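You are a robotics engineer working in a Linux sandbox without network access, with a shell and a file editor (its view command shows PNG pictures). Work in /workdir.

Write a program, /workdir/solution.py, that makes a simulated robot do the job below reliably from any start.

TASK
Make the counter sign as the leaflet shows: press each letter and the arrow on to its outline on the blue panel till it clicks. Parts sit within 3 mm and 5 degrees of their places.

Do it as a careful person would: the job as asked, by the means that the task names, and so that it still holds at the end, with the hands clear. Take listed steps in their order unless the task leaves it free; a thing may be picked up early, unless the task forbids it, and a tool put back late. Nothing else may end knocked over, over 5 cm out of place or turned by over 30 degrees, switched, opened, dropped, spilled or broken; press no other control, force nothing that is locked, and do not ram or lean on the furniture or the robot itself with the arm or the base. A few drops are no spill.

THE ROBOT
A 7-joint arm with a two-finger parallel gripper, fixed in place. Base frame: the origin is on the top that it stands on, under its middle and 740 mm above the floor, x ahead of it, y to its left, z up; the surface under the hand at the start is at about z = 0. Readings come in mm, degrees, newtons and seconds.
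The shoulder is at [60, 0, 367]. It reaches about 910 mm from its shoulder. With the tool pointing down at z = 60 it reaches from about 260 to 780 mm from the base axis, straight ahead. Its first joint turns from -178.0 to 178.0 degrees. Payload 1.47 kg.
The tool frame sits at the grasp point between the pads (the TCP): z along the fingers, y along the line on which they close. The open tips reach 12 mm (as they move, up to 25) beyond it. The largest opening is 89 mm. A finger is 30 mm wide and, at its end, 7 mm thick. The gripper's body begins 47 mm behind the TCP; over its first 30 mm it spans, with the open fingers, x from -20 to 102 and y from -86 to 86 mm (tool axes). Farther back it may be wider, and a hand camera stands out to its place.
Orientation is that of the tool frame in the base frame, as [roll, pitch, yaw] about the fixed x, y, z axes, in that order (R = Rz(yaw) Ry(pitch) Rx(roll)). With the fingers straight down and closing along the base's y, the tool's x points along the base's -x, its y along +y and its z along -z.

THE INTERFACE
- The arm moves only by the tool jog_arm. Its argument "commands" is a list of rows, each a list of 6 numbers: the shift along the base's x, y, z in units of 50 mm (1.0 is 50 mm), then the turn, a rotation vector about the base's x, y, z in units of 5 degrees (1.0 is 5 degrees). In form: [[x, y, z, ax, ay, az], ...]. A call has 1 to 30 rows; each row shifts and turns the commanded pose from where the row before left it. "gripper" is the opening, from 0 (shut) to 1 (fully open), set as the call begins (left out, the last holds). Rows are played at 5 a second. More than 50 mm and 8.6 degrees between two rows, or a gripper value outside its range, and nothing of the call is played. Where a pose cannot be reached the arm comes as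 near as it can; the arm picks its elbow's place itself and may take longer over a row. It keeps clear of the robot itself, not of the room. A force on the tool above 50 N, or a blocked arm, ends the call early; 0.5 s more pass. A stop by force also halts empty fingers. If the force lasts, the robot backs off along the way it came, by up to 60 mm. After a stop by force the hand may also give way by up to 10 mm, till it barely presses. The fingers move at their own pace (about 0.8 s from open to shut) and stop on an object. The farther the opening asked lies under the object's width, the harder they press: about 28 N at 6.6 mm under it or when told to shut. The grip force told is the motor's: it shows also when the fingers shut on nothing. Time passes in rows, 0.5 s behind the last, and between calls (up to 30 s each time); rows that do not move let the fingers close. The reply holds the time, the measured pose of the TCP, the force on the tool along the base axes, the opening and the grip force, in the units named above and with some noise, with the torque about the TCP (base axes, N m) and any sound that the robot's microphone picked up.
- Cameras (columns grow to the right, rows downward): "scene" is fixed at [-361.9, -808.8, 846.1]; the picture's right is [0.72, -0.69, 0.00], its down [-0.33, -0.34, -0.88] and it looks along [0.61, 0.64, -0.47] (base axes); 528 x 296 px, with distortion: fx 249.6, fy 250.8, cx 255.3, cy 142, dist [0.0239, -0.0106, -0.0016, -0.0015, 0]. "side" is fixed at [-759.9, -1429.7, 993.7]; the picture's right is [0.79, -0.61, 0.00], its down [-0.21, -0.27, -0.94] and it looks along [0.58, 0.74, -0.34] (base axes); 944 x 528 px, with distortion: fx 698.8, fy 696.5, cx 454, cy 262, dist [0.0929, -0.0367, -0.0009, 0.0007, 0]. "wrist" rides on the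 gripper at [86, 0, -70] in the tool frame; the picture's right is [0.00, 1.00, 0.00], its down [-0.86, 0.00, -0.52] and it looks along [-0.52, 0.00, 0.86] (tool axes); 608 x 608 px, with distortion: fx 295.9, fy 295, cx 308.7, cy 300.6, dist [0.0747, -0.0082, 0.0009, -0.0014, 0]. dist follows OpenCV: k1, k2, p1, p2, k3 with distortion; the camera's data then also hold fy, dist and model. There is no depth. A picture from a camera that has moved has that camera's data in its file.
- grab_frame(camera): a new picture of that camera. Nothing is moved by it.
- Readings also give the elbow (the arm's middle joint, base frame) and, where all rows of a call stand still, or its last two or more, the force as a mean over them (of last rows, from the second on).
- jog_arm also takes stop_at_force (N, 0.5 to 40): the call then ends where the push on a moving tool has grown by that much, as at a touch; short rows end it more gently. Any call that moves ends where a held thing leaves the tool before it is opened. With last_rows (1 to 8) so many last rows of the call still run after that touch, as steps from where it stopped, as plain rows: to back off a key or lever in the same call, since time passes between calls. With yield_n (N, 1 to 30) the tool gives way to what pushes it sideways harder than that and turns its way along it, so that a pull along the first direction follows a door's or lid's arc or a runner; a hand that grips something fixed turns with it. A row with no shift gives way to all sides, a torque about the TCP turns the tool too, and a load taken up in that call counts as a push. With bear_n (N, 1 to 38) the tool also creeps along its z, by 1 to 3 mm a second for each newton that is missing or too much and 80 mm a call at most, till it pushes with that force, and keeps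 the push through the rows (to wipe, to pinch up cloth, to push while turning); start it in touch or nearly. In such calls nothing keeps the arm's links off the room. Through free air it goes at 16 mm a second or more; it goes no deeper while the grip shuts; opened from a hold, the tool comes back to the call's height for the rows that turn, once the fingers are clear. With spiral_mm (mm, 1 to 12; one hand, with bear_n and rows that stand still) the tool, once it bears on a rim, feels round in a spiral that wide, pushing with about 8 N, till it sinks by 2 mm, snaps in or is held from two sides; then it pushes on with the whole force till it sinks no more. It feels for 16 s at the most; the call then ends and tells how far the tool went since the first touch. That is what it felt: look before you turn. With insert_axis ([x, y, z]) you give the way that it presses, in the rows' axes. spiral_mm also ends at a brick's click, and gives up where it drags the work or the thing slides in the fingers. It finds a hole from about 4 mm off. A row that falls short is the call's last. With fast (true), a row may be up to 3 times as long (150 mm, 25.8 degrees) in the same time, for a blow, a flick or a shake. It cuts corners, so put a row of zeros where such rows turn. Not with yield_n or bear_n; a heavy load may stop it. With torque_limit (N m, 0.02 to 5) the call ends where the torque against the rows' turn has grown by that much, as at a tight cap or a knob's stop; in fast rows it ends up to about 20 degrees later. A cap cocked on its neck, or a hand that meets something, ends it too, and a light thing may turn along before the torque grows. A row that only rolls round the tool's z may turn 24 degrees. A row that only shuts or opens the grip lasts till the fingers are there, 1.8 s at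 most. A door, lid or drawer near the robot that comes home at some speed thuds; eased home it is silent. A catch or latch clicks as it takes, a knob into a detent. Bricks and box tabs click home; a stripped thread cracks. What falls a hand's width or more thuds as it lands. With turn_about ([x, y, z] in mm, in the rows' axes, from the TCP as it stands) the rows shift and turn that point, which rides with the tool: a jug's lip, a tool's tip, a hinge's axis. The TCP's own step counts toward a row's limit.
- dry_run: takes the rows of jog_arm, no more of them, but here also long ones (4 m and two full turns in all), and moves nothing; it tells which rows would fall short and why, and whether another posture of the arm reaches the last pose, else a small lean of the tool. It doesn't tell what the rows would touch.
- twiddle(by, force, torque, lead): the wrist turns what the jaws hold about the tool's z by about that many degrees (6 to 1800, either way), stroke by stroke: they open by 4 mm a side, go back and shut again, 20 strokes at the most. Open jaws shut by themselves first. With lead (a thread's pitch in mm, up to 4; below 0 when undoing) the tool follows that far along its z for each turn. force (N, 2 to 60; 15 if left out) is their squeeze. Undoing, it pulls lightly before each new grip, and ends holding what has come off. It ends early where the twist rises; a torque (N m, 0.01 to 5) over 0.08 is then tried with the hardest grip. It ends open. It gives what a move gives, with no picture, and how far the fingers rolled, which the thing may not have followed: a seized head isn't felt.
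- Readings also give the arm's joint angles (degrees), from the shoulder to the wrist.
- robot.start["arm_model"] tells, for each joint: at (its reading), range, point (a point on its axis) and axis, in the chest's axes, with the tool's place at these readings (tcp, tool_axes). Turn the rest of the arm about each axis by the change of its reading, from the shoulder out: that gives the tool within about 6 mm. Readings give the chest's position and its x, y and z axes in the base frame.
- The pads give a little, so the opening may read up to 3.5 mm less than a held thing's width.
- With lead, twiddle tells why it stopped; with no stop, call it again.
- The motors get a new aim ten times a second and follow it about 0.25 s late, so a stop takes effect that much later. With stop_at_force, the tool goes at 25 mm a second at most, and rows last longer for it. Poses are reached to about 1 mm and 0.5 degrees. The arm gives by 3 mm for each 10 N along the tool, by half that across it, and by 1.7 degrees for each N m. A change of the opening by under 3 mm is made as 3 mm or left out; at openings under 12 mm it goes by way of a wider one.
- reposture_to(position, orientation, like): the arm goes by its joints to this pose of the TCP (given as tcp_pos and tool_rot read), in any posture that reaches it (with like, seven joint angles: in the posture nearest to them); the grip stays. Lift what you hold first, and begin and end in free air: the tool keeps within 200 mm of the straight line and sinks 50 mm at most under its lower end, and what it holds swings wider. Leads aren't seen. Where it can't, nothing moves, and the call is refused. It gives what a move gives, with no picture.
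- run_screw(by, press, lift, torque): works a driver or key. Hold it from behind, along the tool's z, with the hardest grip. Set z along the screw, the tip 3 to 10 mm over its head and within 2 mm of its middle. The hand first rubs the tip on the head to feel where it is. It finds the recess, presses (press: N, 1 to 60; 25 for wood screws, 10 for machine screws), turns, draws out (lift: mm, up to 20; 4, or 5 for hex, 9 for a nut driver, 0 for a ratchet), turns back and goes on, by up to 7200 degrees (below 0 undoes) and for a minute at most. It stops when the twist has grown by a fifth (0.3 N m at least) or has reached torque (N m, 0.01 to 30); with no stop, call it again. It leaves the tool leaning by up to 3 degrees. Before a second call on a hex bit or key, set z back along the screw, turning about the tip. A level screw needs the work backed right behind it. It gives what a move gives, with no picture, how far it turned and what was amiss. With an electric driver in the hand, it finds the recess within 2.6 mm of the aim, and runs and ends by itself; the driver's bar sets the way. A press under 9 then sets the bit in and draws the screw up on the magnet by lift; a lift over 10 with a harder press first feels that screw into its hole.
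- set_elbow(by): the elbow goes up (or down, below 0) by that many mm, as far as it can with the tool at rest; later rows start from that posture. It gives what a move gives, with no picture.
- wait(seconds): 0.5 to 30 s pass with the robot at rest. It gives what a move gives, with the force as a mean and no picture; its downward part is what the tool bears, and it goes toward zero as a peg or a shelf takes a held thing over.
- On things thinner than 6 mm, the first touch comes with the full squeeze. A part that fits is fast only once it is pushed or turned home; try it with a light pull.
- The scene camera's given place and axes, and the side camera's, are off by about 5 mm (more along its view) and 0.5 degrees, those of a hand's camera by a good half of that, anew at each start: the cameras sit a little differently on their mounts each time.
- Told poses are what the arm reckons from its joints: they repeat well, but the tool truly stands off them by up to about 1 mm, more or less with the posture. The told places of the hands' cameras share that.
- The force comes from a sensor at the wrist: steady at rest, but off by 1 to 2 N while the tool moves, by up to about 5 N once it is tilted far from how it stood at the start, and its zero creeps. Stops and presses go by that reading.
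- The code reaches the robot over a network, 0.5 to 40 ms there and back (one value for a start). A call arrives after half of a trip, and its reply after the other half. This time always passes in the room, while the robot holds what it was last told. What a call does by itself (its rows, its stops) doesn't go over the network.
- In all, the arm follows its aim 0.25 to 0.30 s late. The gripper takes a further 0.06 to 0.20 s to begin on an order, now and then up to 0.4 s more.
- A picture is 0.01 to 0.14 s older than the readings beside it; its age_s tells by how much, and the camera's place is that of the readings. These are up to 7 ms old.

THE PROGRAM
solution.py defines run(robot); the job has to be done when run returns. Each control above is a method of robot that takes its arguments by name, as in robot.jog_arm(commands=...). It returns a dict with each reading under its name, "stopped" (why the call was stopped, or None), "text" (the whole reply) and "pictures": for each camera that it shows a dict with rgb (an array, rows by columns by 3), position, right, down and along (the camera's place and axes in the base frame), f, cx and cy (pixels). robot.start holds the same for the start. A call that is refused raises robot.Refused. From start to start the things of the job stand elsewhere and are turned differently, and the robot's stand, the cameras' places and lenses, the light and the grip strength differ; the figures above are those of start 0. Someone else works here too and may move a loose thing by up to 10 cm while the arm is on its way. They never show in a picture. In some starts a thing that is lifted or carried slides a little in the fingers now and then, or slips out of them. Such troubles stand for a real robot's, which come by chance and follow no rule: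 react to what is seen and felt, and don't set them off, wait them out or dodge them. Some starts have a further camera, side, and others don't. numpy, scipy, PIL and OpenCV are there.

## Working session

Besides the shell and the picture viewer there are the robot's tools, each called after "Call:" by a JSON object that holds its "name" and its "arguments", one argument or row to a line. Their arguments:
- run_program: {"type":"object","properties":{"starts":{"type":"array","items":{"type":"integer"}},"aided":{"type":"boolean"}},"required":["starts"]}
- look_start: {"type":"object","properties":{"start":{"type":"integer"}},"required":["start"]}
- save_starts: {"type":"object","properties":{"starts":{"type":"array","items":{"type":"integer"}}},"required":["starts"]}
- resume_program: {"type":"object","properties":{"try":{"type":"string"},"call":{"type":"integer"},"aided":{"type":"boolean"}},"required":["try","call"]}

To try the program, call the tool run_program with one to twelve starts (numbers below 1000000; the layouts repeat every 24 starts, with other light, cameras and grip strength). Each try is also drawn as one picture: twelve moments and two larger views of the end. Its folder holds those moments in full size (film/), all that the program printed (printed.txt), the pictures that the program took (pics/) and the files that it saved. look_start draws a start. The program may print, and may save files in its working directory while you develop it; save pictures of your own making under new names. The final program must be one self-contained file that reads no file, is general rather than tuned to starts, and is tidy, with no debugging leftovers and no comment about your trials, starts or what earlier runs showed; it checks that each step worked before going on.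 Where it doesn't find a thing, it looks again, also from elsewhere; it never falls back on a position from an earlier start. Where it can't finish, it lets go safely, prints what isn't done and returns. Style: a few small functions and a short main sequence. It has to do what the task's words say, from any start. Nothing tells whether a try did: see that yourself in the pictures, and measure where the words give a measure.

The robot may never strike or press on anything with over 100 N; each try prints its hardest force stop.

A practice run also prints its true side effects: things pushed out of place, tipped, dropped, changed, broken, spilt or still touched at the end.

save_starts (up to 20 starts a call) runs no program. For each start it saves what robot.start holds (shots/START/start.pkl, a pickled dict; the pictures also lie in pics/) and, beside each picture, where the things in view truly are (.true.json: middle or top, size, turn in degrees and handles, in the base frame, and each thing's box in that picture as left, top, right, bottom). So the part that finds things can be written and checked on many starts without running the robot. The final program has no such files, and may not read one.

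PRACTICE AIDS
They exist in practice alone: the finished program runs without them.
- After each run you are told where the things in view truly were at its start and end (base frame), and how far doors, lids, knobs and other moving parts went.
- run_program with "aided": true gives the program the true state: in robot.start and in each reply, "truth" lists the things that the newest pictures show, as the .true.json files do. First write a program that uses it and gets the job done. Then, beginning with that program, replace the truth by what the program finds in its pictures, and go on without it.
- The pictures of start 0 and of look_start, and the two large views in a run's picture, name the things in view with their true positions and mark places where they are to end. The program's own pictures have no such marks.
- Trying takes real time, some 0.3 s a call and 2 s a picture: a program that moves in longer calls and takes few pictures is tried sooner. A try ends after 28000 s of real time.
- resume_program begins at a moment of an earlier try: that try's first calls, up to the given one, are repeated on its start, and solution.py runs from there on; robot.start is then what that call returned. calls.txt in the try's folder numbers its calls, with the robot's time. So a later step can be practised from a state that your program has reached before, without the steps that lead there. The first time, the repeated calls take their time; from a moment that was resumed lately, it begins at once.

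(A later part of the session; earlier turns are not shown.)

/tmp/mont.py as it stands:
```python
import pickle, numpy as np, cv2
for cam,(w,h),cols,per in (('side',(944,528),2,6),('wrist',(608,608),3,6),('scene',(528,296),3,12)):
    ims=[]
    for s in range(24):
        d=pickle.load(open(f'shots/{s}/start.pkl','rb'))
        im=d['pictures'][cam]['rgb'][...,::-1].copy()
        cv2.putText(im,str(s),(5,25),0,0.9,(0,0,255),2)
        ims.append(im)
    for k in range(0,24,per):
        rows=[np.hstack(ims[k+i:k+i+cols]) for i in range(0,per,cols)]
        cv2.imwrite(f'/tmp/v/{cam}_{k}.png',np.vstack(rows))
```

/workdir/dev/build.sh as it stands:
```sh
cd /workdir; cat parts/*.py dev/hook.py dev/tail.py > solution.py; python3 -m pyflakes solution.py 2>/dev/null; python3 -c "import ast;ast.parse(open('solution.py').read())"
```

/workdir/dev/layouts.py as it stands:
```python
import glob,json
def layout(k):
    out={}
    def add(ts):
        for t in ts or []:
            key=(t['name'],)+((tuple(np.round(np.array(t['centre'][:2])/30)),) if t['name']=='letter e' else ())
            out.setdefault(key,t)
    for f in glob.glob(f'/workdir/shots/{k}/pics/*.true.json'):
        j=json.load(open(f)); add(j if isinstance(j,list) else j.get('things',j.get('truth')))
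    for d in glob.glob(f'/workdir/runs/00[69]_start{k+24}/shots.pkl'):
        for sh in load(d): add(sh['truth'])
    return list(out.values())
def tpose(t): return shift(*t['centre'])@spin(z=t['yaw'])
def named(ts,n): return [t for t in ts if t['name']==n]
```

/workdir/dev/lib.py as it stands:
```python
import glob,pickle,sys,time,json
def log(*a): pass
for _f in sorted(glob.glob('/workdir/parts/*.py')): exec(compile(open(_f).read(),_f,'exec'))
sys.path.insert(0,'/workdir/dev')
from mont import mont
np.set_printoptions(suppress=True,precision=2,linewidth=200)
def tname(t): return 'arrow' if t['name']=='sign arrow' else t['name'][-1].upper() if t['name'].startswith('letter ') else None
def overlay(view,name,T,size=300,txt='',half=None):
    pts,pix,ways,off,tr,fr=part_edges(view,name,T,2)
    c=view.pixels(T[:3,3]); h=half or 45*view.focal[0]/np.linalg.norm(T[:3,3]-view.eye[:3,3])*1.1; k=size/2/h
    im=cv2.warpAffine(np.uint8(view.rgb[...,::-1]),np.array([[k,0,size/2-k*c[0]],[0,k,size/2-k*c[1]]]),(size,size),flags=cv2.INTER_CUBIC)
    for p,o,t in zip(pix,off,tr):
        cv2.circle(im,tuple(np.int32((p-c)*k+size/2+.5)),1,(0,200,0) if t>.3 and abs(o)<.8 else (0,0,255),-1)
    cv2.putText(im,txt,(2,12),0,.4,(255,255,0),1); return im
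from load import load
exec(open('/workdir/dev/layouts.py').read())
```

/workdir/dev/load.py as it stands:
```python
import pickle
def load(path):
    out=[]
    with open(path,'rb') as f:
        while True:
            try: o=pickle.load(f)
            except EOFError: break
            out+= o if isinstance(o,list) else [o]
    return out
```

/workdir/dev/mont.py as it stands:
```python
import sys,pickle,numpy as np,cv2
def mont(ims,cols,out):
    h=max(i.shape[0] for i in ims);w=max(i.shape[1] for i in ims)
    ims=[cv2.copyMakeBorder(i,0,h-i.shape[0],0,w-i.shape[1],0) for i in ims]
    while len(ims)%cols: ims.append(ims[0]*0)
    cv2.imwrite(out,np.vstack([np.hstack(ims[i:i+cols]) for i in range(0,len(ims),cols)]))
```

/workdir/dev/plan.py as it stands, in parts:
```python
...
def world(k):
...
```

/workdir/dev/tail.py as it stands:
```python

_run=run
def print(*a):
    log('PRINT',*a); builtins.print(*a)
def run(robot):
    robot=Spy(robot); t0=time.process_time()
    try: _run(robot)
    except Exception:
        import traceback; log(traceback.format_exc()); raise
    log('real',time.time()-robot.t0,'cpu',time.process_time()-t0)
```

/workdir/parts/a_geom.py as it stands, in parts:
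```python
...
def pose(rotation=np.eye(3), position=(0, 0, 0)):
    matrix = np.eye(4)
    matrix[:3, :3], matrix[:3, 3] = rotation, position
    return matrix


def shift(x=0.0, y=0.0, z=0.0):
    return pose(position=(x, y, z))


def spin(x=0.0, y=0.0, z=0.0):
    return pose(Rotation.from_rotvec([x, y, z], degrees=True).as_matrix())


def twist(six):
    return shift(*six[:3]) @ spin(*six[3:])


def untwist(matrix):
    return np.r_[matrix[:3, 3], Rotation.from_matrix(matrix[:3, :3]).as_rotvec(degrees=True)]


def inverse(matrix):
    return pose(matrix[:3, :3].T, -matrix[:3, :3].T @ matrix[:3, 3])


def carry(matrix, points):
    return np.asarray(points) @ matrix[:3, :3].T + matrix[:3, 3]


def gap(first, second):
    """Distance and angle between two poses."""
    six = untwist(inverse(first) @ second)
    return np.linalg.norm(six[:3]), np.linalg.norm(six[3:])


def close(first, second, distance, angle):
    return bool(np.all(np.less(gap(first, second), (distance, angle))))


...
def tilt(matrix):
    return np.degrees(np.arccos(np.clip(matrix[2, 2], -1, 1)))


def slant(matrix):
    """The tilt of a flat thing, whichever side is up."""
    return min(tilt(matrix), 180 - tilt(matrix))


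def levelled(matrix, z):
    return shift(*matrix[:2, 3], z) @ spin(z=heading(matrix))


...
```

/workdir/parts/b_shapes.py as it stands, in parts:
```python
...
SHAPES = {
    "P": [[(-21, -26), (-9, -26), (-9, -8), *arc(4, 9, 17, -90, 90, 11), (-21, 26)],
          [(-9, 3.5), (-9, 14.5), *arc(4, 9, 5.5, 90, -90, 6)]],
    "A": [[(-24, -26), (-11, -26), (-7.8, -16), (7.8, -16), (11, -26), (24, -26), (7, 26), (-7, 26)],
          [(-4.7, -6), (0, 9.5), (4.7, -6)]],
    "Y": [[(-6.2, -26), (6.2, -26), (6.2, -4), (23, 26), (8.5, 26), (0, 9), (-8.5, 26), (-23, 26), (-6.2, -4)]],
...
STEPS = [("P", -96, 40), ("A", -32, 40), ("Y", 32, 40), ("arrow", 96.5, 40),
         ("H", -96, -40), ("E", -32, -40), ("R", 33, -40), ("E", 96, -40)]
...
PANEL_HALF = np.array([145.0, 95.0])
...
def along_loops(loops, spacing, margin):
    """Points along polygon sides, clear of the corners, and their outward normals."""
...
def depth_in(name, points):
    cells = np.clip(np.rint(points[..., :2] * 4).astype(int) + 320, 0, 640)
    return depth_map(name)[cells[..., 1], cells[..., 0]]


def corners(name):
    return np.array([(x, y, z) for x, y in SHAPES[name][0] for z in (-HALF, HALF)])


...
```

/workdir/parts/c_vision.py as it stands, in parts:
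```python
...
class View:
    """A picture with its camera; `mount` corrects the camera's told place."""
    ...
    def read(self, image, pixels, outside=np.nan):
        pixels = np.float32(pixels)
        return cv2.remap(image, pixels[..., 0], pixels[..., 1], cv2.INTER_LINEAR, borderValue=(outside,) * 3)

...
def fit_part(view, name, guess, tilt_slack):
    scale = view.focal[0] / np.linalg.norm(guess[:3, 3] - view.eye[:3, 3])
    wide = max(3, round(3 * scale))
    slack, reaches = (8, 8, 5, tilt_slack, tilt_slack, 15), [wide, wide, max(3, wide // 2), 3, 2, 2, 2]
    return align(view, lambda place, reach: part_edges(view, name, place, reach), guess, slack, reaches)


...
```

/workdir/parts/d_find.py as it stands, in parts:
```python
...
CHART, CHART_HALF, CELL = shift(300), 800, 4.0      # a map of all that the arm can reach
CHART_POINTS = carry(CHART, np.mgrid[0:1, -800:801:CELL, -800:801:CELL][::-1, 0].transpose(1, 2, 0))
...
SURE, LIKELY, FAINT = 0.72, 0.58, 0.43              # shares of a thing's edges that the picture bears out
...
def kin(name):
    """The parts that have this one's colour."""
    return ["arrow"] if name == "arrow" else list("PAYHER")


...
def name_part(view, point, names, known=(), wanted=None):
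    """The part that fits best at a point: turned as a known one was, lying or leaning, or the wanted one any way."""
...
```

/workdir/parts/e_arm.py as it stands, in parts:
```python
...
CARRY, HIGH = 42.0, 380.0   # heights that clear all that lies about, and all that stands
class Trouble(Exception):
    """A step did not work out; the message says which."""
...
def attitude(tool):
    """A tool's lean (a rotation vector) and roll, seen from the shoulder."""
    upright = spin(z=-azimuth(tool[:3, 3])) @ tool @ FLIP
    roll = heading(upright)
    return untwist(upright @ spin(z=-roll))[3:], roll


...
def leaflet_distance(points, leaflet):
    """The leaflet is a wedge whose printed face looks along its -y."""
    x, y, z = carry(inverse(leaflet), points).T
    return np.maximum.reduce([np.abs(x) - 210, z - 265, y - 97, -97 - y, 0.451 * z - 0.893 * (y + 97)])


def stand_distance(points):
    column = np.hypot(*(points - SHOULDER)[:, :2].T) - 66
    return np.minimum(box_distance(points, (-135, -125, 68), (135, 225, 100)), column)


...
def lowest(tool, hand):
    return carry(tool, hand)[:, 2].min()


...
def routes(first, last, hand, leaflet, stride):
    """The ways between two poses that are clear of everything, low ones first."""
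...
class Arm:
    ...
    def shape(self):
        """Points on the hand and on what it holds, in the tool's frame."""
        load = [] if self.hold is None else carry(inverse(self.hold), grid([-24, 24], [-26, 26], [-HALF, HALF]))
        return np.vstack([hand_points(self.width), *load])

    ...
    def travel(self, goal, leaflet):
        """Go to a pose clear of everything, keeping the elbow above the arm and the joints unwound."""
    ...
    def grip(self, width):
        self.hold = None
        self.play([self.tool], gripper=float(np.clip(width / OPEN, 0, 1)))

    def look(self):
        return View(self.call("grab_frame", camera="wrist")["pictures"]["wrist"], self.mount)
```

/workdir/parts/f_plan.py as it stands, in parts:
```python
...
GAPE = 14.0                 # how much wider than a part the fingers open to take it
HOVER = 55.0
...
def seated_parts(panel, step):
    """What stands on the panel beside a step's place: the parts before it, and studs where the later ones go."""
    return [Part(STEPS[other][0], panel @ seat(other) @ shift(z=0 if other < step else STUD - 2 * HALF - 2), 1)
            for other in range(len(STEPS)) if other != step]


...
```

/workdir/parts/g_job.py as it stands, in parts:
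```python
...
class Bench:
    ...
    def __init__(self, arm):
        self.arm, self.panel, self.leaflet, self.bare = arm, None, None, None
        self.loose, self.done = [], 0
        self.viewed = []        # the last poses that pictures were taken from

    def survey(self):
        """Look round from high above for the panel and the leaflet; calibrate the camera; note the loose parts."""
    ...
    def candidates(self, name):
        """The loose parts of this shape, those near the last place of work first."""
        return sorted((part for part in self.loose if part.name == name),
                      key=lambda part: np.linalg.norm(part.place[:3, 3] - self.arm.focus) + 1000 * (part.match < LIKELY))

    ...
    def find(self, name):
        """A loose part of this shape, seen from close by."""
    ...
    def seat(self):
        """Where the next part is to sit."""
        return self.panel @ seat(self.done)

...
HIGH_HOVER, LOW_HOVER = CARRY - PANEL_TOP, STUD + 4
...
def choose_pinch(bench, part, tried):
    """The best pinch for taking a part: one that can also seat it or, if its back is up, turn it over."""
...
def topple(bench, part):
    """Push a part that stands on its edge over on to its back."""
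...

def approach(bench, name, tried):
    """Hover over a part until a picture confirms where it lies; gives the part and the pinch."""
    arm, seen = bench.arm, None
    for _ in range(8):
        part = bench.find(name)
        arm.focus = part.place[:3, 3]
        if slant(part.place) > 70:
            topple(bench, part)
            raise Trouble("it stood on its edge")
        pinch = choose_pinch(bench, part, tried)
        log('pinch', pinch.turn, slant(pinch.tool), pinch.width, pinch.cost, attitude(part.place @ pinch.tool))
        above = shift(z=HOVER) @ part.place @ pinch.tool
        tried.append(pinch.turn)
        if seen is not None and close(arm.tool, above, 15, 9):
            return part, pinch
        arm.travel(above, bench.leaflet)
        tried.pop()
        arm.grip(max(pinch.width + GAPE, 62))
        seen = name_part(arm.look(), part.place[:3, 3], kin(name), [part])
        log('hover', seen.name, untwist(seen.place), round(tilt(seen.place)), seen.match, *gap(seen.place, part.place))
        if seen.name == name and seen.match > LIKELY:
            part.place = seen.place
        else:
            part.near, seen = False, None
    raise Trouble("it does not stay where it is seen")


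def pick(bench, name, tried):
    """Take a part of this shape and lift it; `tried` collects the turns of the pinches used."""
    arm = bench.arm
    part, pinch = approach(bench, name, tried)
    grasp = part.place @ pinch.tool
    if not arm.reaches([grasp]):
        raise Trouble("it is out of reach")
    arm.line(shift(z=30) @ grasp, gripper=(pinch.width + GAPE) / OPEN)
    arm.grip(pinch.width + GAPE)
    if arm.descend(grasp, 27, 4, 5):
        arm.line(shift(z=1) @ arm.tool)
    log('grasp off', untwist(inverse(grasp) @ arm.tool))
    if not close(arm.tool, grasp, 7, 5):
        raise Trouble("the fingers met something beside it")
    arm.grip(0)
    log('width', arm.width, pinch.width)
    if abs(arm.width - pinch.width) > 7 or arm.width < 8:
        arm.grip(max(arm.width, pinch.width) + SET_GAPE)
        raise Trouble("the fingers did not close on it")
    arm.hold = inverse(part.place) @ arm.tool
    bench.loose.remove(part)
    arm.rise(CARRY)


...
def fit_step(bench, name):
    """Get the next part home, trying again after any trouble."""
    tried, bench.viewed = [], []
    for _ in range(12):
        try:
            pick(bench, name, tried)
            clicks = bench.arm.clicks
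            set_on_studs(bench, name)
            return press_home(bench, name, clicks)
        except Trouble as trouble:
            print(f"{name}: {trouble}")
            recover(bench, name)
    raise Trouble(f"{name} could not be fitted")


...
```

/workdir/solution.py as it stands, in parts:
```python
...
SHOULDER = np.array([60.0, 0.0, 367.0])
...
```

```bash
cd /workdir; f(){ sed 's/np.float64//g; s/array//g; s/ M=.* w=/ w=/' | python3 -c "
import sys,re
for l in sys.stdin: print(re.sub(r'(\d+\.\d\d)\d+',r'\1',l.rstrip())[:${1:-150}])"; }; n=$(grep -n "does not stay" runs/014_start56/log.txt | head -1 | cut -d: -f1); sed -n "$((n-75)),$((n+2))p" runs/014_start56/log.txt | grep -v "jog_\|dry\|set_" | f 130 | head -40; echo; n=$(grep -n "not seen in" runs/014_start62/log.txt | head -1 | cut -d: -f1); sed -n "$((n-16)),$((n+3))p" runs/014_start62/log.txt | f 190; echo;  n=$(grep -n "did not close" runs/014_start78/log.txt | head -1 | cut -d: -f1); sed -n "$((n-14)),$((n+12))p" runs/014_start78/log.txt | f 190
```

```text
  [256] grab
held [-0.28  0.21 -0.52 -0.16  0.11 -0.03] 0.75
panel [517.95 -47.65  11.81   0.25   0.12 149.72] 0.87
lineup 10.0 0.36 0.19
set [-0.32  0.17  0.26 -0.33 -0.03  0.  ]
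  [262] grab
panel [517.71 -47.73  12.22   0.28   0.09 149.71] 0.88
offset 4 [-0.4   0.48  0.8   0.37  0.24 -0.19] 0.76
touch [-0.02 -0.25 -0.18 -0.3  -0.1  -0.17] 0.0
pressed [-0.18  0.12  1.42  0.1  -0.1  -0.17] [-7.4  1.3 22.8] 1
pinch 180 12.00 52.0 0.04 (([-11.89,  -2.77,   0.  ]), (-75.97))
  [277] grab
hover E [ 713.99 -299.18   16.16   -1.85   -2.22   78.64] 3 0.79 1.93 2.97
pinch 180 0.0 52.00 0.00 (([ 1.09, -2.44, -0.  ]), (-76.74))
  [281] grab
hover E [ 713.59 -299.02   15.8     0.86    0.3    79.56] 1 0.81 0.55 3.53
pinch 180 12.00 52.0 0.04 (([-11.54,  -2.11,  -0.  ]), (-75.77))
  [285] grab
hover E [ 713.6  -299.06   16.1    -1.19   -2.08   78.77] 2 0.83 0.30 2.99
pinch 180 0.0 52.00 0.00 (([ 1.24, -1.83,  0.  ]), (-76.60))
  [289] grab
hover E [ 713.56 -298.87   15.95    0.55   -0.1    79.34] 1 0.83 0.24 2.49
pinch 180 12.00 52.0 0.04 (([-11.35,  -2.48,   0.  ]), (-76.03))
  [293] grab
hover E [ 713.51 -299.13   15.93   -1.01   -1.28   79.03] 2 0.81 0.26 1.82
pinch 180 0.0 52.00 0.00 (([ 0.65, -1.35, -0.  ]), (-76.34))
  [297] grab
hover E [ 713.47 -299.15   16.06    0.18   -0.12   79.32] 0 0.80 0.13 1.55
pinch 180 12.00 52.0 0.04 (([-11.48,  -2.79,  -0.  ]), (-76.06))
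  [301] grab
hover E [ 713.83 -299.04   16.12   -1.37   -2.55   78.63] 3 0.83 0.38 2.74
pinch 180 0.0 52.00 0.00 (([ 1.56, -2.17,  0.  ]), (-76.73))
  [305] grab
hover E [ 713.47 -299.06   16.04    0.23   -0.26   79.31] 0 0.77 0.37 2.66
PRINT E: it does not stay where it is seen

  [29] grab
hover P [ 753.63 -202.67   17.53    0.01    0.36   67.8 ] 0 0.86 0.71 0.25
pinch 0 0.0 34.0 0.19 (([-0.25,  0.23, -0.  ]), (83.36))
  [30] dry every row is in reach
  [31] jog_ {'commands': 2, 'gripper': 0.54} t=51.7 p=[749.2, -191.0, 67.0] r=[-179.7, 0.3, 67.8] F=[0.0, 0.0, 0.2] w=48.0/0.0 q=[-20, 77, 13, 38, -14, 66, -79]
  [32] jog_ {'commands': 1, 'gripper': 0.54} t=52.5 p=[749.2, -191.2, 67.2] r=[-179.7, 0.3, 67.7] F=[-0.1, -0.1, 0.2] w=48.0/0.0 q=[-20, 77, 13, 38, -14, 66, -79] mean force: [-0.05, -0.08, 
  [33] jog_ {'commands': 8, 'stop_at_force': 5} t=54.7 p=[748.2, -191.5, 35.9] r=[-179.8, 0.4, 67.8] F=[0.1, 0.0, 0.4] w=48.0/0.0 q=[-19, 81, 12, 35, -14, 65, -79]
grasp off [ 0.2  -0.31  1.09  0.   -0.13 -0.  ]
  [34] jog_ {'commands': 1, 'gripper': 0.0} t=56.4 p=[748.1, -191.5, 35.8] r=[-179.7, 0.3, 67.8] F=[0.0, 0.0, 0.4] w=33.9/27.9 q=[-19, 81, 12, 35, -14, 65, -79] mean force: [-0.03, -0.02, 0.
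width 33.9 34.0
  [35] jog_ {'commands': 3} t=57.6 p=[747.4, -192.2, 68.4] r=[-179.7, 0.3, 67.7] F=[-0.3, -0.1, -0.2] w=33.9/27.4 q=[-20, 76, 12, 40, -14, 66, -79]
  [36] dry every row is in reach
  [37] jog_ {'commands': 8} t=59.8 p=[628.8, -102.7, 68.7] r=[179.8, 0.3, 5.3] F=[0.1, -0.2, -0.2] w=33.9/25.1 q=[-12, 43, 2, 101, -3, 36, -14]
  [38] jog_ {'commands': 8} t=62.0 p=[509.8, -12.6, 69.0] r=[-179.7, -0.2, -53.4] F=[0.1, 0.1, -0.1] w=33.9/27.9 q=[9, 27, -9, 132, 11, 21, 44]
  [39] grab
held [ 1.42 -0.75 -5.05  0.15  0.02  0.79] 0.45
PRINT P: it is not seen in the fingers
  [40] jog_ {'commands': 1} t=63.2 p=[510.0, -12.6, 68.8] r=[-179.7, -0.1, -53.3] F=[0.2, 0.0, -0.3] w=33.9/28.1 q=[9, 27, -9, 132, 11, 21, 43] mean force: [0.11, 0.06, -0.09]
lay [588.  96.   8.   0.   0. -40.] 0.0 (([ 0.09, -0.06,  0.  ]), (-50.27))
  [41] dry every row is in reach

  [95] jog_ {'commands': 7} t=147.2 p=[259.5, -240.0, 128.0] r=[179.9, 0.2, -49.3] F=[-0.1, -0.7, 0.1] w=88.8/0.1 q=[-56, -3, 6, 161, 1, 22, -1]
  [96] jog_ {'commands': 6} t=149.0 p=[252.9, -250.2, 89.0] r=[179.8, 0.2, -93.2] F=[-0.2, -0.3, -0.3] w=88.8/0.1 q=[-55, 7, 2, 160, -1, 14, 41]
  [97] jog_ {'commands': 1, 'gripper': 0.7} t=150.2 p=[252.9, -250.2, 88.9] r=[179.8, 0.2, -93.2] F=[-0.2, -0.3, -0.2] w=61.4/0.0 q=[-55, 7, 2, 160, -1, 14, 41] mean force: [-0.18, -0.24, -0
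  [98] grab
hover Y [ 267.72 -233.23   15.28   -0.01   -0.3   146.69] 0 0.73 1.56 0.25
pinch 120 0.0 40.53 0.60 (([0.19, 0.12, 0.  ]), (-41.30))
  [99] dry every row is in reach
  [100] jog_ {'commands': 2, 'gripper': 0.61} t=152.7 p=[253.8, -249.5, 65.3] r=[180.0, -0.2, -93.2] F=[0.1, -0.2, -0.2] w=54.8/0.2 q=[-57, 13, 4, 159, -7, 8, 46]
  [101] jog_ {'commands': 1, 'gripper': 0.61} t=153.4 p=[253.9, -249.4, 65.2] r=[180.0, -0.2, -93.2] F=[0.0, -0.4, -0.1] w=54.8/0.0 q=[-57, 13, 4, 159, -7, 8, 46] mean force: [0.09, -0.24, -
  [102] jog_ {'commands': 8, 'stop_at_force': 5} t=155.6 p=[253.9, -248.4, 33.9] r=[-179.8, 0.4, -93.4] F=[0.0, -0.9, 0.0] w=54.8/0.1 q=[-56, 21, 2, 158, -8, 2, 47]
grasp off [-0.13  0.25  0.25  0.14 -0.18  0.09]
  [103] jog_ {'commands': 1, 'gripper': 0.0} t=157.0 p=[254.1, -248.5, 33.8] r=[-179.8, 0.4, -93.4] F=[0.1, -0.5, 0.3] w=0.0/21.4 q=[-56, 21, 2, 157, -7, 2, 47] mean force: [-0.06, -0.7, 0.2
width 0.0 40.53
  [104] jog_ {'commands': 1, 'gripper': 0.53} t=158.3 p=[254.5, -248.5, 34.0] r=[-179.8, 0.4, -93.3] F=[0.2, -0.1, 0.3] w=47.7/0.1 q=[-56, 21, 2, 157, -7, 2, 47] mean force: [0.15, -0.33, 0.
PRINT Y: the fingers did not close on it
  [105] jog_ {'commands': 4} t=159.7 p=[254.2, -248.6, 84.8] r=[-179.7, 0.3, -93.4] F=[0.1, -0.6, -0.3] w=47.7/0.1 q=[-60, 8, 7, 160, -3, 12, 43]
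  [106] jog_ {'commands': 1, 'gripper': 1.0} t=161.1 p=[254.2, -248.6, 84.7] r=[-179.8, 0.3, -93.4] F=[-0.1, -0.4, -0.6] w=88.8/0.0 q=[-60, 8, 7, 160, -3, 12, 43] mean force: [-0.07, -0.31, 
  [107] dry every row is in reach
  [108] jog_ {'commands': 3} t=162.3 p=[268.7, -229.1, 173.2] r=[179.9, 0.2, -98.4] F=[0.1, -0.8, -1.0] w=88.8/0.1 q=[-57, -14, 10, 160, 4, 34, 48]
  [109] grab
  scan arrow [ 104.78 -205.31   16.24    9.84  -15.1   -45.42] 18 0.82 True 1
  scan E [ 314.95 -173.22   16.16    0.02    0.13 -147.02] 0 0.73 True 1
  scan R [ 145.96 -255.05   14.32   21.1     8.73 -145.17] 17 0.93 True 1
  scan Y [ 247.69 -249.1    15.28   -0.01   -0.3   146.69] 0 0.0 False 1
  scan Y [ 208.14 -187.77   15.33    0.06    0.03  134.45] 0 0.74 True 0
pinch 60 0.0 40.53 0.60 (([-0.05,  0.03,  0.  ]), (-109.20))
  [110] dry every row is in reach
```

```bash
cd /workdir; cat > /tmp/s.py <<'E'
exec(open('/workdir/dev/lib.py').read())
import re
def mount(d):
    m=[l for l in open(f'runs/{d}/log.txt') if l.startswith('mount')][-1]; return twist(np.array(re.search(r'\[(.*)\]',m)[1].split(),float))
d='014_start62'; S={s['n']:s for s in load(f'runs/{d}/shots.pkl')}; s=S[39]; v=View(s['pic'],mount(d))
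T=lambda p,r: pose(Rotation.from_euler('xyz',r,degrees=True).as_matrix(),p)
hold=inverse(shift(753.63,-202.67,17.53)@spin(0,.36,67.8))@T([748.1,-191.5,35.8],[-179.7,.3,67.8]); tool=T(s['reply']['tcp_pos'],s['reply']['tool_rot'])
P=tool@inverse(hold); Q,m=fit_part(v,'P',P,6)
a=cv2.resize(np.uint8(s['pic']['rgb'])[...,::-1],(400,400)); mont([a,overlay(v,'P',P,400,'expected'),overlay(v,'P',Q,400,f'{m:.2f}')],3,'/tmp/m.png')
E
python3 /tmp/s.py; grep -h "^held" runs/014*/log.txt | awk '{print $NF}' | sort -n | head -20 | cut -c1-4 | tr '\n' ' '; grep -c "^held" runs/014*/log.txt | tr '\n' ' '; grep -c "repo" runs/014*/log.txt | tr '\n' ' '; grep -h "fall short" runs/014*/log.txt | cut -c1-200 | head
```

```text
0.45 0.64 0.65 0.66 0.67 0.67 0.68 0.69 0.70 0.72 0.72 0.72 0.72 0.72 0.72 0.73 0.73 0.73 0.73 0.73 runs/014_start56/log.txt:16 runs/014_start58/log.txt:16 runs/014_start59/log.txt:16 runs/014_start60/log.txt:16 runs/014_start61/log.txt:16 runs/014_start62/log.txt:17 runs/014_start75/log.txt:18 runs/014_start78/log.txt:16 runs/014_start56/log.txt:4 runs/014_start58/log.txt:4 runs/014_start59/log.txt:4 runs/014_start60/log.txt:4 runs/014_start61/log.txt:4 runs/014_start62/log.txt:5 runs/014_start75/log.txt:4 runs/014_start78/log.txt:4 
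```

View /tmp/m.png

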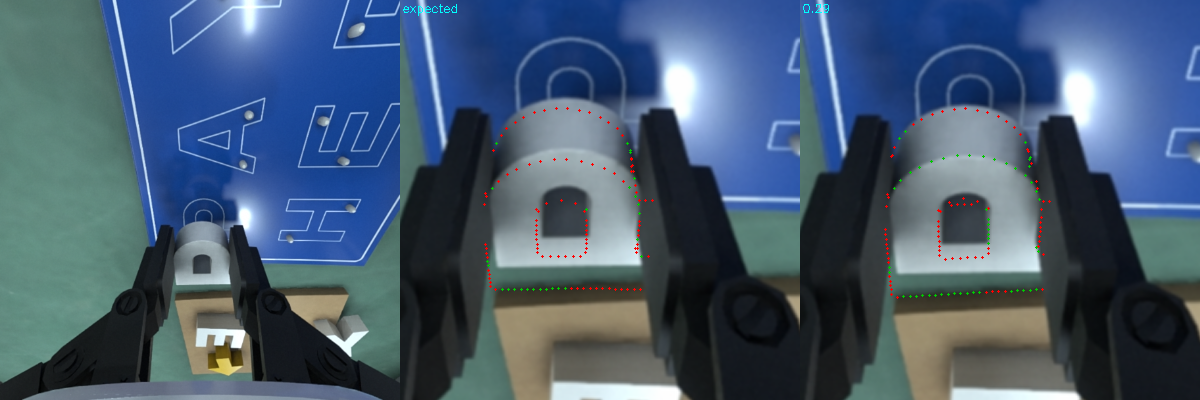

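```bash
cd /workdir; python3 - <<'E'
def sub(f,a,b):
    s=open(f).read(); assert s.count(a)==1,(f,a,s.count(a)); open(f,'w').write(s.replace(a,b))
def cut(f,a,b,new=''):
    s=open(f).read(); i=s.index(a); j=s.index(b,i); open(f,'w').write(s[:i]+new+s[j:])
cut('parts/g_job.py','def approach(','def pick(','''def approach(bench, name, tried):
    """Hover over a part until a picture confirms where it lies; gives the part and the pinch."""
    arm, sightings = bench.arm, 0
    for _ in range(8):
        part = bench.find(name)
        arm.focus = part.place[:3, 3]
        if slant(part.place) > 70:
            topple(bench, part)
            raise Trouble("it stood on its edge")
        pinch = choose_pinch(bench, part, tried)
        log('pinch', pinch.turn, slant(pinch.tool), pinch.width, pinch.cost, attitude(part.place @ pinch.tool))
        above = shift(z=HOVER) @ part.place @ pinch.tool
        tried.append(pinch.turn)
        if sightings and close(arm.tool, above, 15, 9):
            return part, pinch
        arm.travel(above, bench.leaflet)
        if sightings > 1:
            return part, pinch
        tried.pop()
        arm.grip(max(pinch.width + GAPE, 62))
        seen = name_part(arm.look(), part.place[:3, 3], kin(name), [part])
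        log('hover', seen.name, untwist(seen.place), round(tilt(seen.place)), seen.match, *gap(seen.place, part.place))
        if seen.name == name and seen.match > LIKELY:
            part.place, sightings = seen.place, sightings + 1
        else:
            part.near, sightings = False, 0
    raise Trouble("it does not stay where it is seen")


''')
E
cat > dev/mc.py <<'E'
exec(open('/workdir/dev/plan.py').read().split("if __name__")[0])
rng=np.random.default_rng(int(sys.argv[1])); tot={'move':[0,0],'drop':[0,0]}; bad=[]
def overlap(a,others):
    pts=carry(a.place,along_loops(SHAPES[a.name][:1],3,0)[0])
    return any((depth_in(o.name,carry(inverse(o.place),pts))>0).any() for o in others if o.place[2,3]>9)
for k in range(int(sys.argv[1]),24,2):
    b=world(k)
    for st,(n,_,_) in enumerate(STEPS):
        b.done=st; part=b.candidates(n)[0]; home=part.place.copy(); p=choose_pinch(b,part,[]); g=home@p.tool
        b.arm.hold=p.tool; b.arm.width=p.width
        way=next(routes(shift(z=CARRY-lowest(g,b.arm.shape()))@g,shift(z=HIGH_HOVER)@b.seat()@p.tool,b.arm.shape(),b.leaflet,30),None) or [g]; b.arm.hold=None
        others=[o for o in b.loose if o is not part]
        for kind in ('move','drop'):
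          for _ in range(4):
            if kind=='move':
                a=rng.uniform(0,6.28); r=rng.uniform(50,100); T=shift(r*np.cos(a),r*np.sin(a))@home@spin(z=rng.uniform(-20,20))
            else: T=shift(*rng.normal(0,12,2))@way[rng.integers(len(way))]@inverse(p.tool)@spin(z=rng.normal(0,15))
            loc=carry(inverse(b.panel),T[:3,3]); on=(np.abs(loc[:2])<PANEL_HALF).all()
            if kind=='move' and (np.abs(loc[:2])<PANEL_HALF+30).all(): continue
            cell=np.rint((T[:2,3]-CHART_POINTS[0,0,:2])/CELL).astype(int); board=b.bare[cell[1],cell[0]]==0
            part.place=levelled(T,24 if on else 17 if board else 8)
            if overlap(part,others+seated_parts(b.panel,st)) or leaflet_distance(carry(part.place,corners(n)),b.leaflet).min()<0 or stand_distance(part.place[None,:3,3]+(0,0,70))[0]<25: continue
            tot[kind][1]+=1
            try: choose_pinch(b,part,[])
            except Trouble:
                tot[kind][0]+=1; c=part.place[:3,3]
                print(kind,k,n,c.round(),'r',round(np.hypot(c[0]-60,c[1])),'leaf',leaflet_distance(c[None],b.leaflet).round(),'stand',stand_distance(c[None]+(0,0,70)).round(),'nb',min([999]+[round(np.linalg.norm(o.place[:2,3]-c[:2])) for o in others]),flush=True)
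        part.place=home; b.loose.remove(part); b.arm.focus=home[:3,3]
print(tot)
E
(python3 dev/mc.py 0 > /tmp/mc0 &  python3 dev/mc.py 1 > /tmp/mc1; wait); cat /tmp/mc0 /tmp/mc1
```

```text
drop 8 P [ 639. -135.    8.] r 594 leaf [217.] stand [504.] nb 138
move 16 A [ 696. -410.    8.] r 756 leaf [132.] stand [629.] nb 61
drop 22 R [309. 232.   8.] r 341 leaf [123.] stand [174.] nb 165
{'move': [1, 313], 'drop': [2, 325]}
move 3 H [ 884. -374.    8.] r 905 leaf [260.] stand [789.] nb 149
drop 3 H [ 585. -222.    8.] r 570 leaf [124.] stand [461.] nb 221
drop 5 H [ 418. -433.    8.] r 562 leaf [274.] stand [418.] nb 278
drop 7 A [ 327. -517.    8.] r 582 leaf [144.] stand [436.] nb 197
drop 7 A [ 358. -523.    8.] r 602 leaf [174.] stand [456.] nb 191
drop 11 H [ 661. -133.    8.] r 616 leaf [220.] stand [526.] nb 203
move 19 P [ 866. -295.    8.] r 858 leaf [247.] stand [751.] nb 132
move 21 R [164.  11.   8.] r 104 leaf [74.] stand [29.] nb 114
move 23 H [ 429. -786.    8.] r 868 leaf [227.] stand [723.] nb 171
move 23 H [ 337. -806.    8.] r 852 leaf [138.] stand [710.] nb 99
{'move': [5, 282], 'drop': [5, 332]}
```

```bash
cd /workdir; grep -n "sightings" parts/g_job.py | head; cat > /tmp/t.py <<'E'
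exec(open('/workdir/dev/plan.py').read().split("if __name__")[0])
for k,c in ((8,(639,-135)),(22,(309,232)),(3,(585,-222)),(5,(418,-433)),(7,(327,-517)),(7,(358,-523)),(11,(661,-133))):
    b=world(k); loc=carry(inverse(b.panel),[*c,8]); print(k,c,'beyond the panel rim by',(np.abs(loc[:2])-PANEL_HALF).max().round(1))
E
python3 /tmp/t.py
```

```text
200:    arm, sightings = bench.arm, 0
211:        if sightings and close(arm.tool, above, 15, 9):
214:        if sightings > 1:
221:            part.place, sightings = seen.place, sightings + 1
223:            part.near, sightings = False, 0
8 (639, -135) beyond the panel rim by 1.6
22 (309, 232) beyond the panel rim by 1.6
3 (585, -222) beyond the panel rim by 19.7
5 (418, -433) beyond the panel rim by 16.0
7 (327, -517) beyond the panel rim by 11.2
7 (358, -523) beyond the panel rim by 20.4
11 (661, -133) beyond the panel rim by 11.5
```

```bash
cd /workdir; python3 - <<'E'
def sub(f,a,b):
    s=open(f).read(); assert s.count(a)==1,(f,a,s.count(a)); open(f,'w').write(s.replace(a,b))
sub('parts/g_job.py','''        self.viewed = []        # the last poses that pictures were taken from
''','''        self.viewed = []        # the last poses that pictures were taken from
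        self.source = SHOULDER  # where the last part was first taken from
''')
sub('parts/g_job.py','''    grasp = part.place @ pinch.tool
''','''    grasp = part.place @ pinch.tool
    if len(tried) == 1:
        bench.source = part.place[:3, 3]
''')
sub('parts/g_job.py','''    tried, bench.viewed = [], []
''','''    tried, bench.viewed, bench.arm.focus = [], [], bench.source
''')
E
sh dev/build.sh; cat > dev/final.sh <<'E'
cd /workdir; cat parts/*.py | grep -v "^ *log(" > solution.py; python3 -c "import ast;ast.parse(open('solution.py').read())"; grep -n "log(" solution.py; wc -l solution.py
E
cat > dev/score.py <<'E'
"""paste-free check of the end state: uses the program's own last look in the log plus printed.txt"""
import sys,glob,re
for d in sorted(glob.glob(f'/workdir/runs/{sys.argv[1]}_*')):
    t=open(d+'/printed.txt').read().strip().split('\n'); print(d.split('_')[-1],len(t)-1,'troubles |',t[-1][:70])
E
echo ok
```

```text
ok
```

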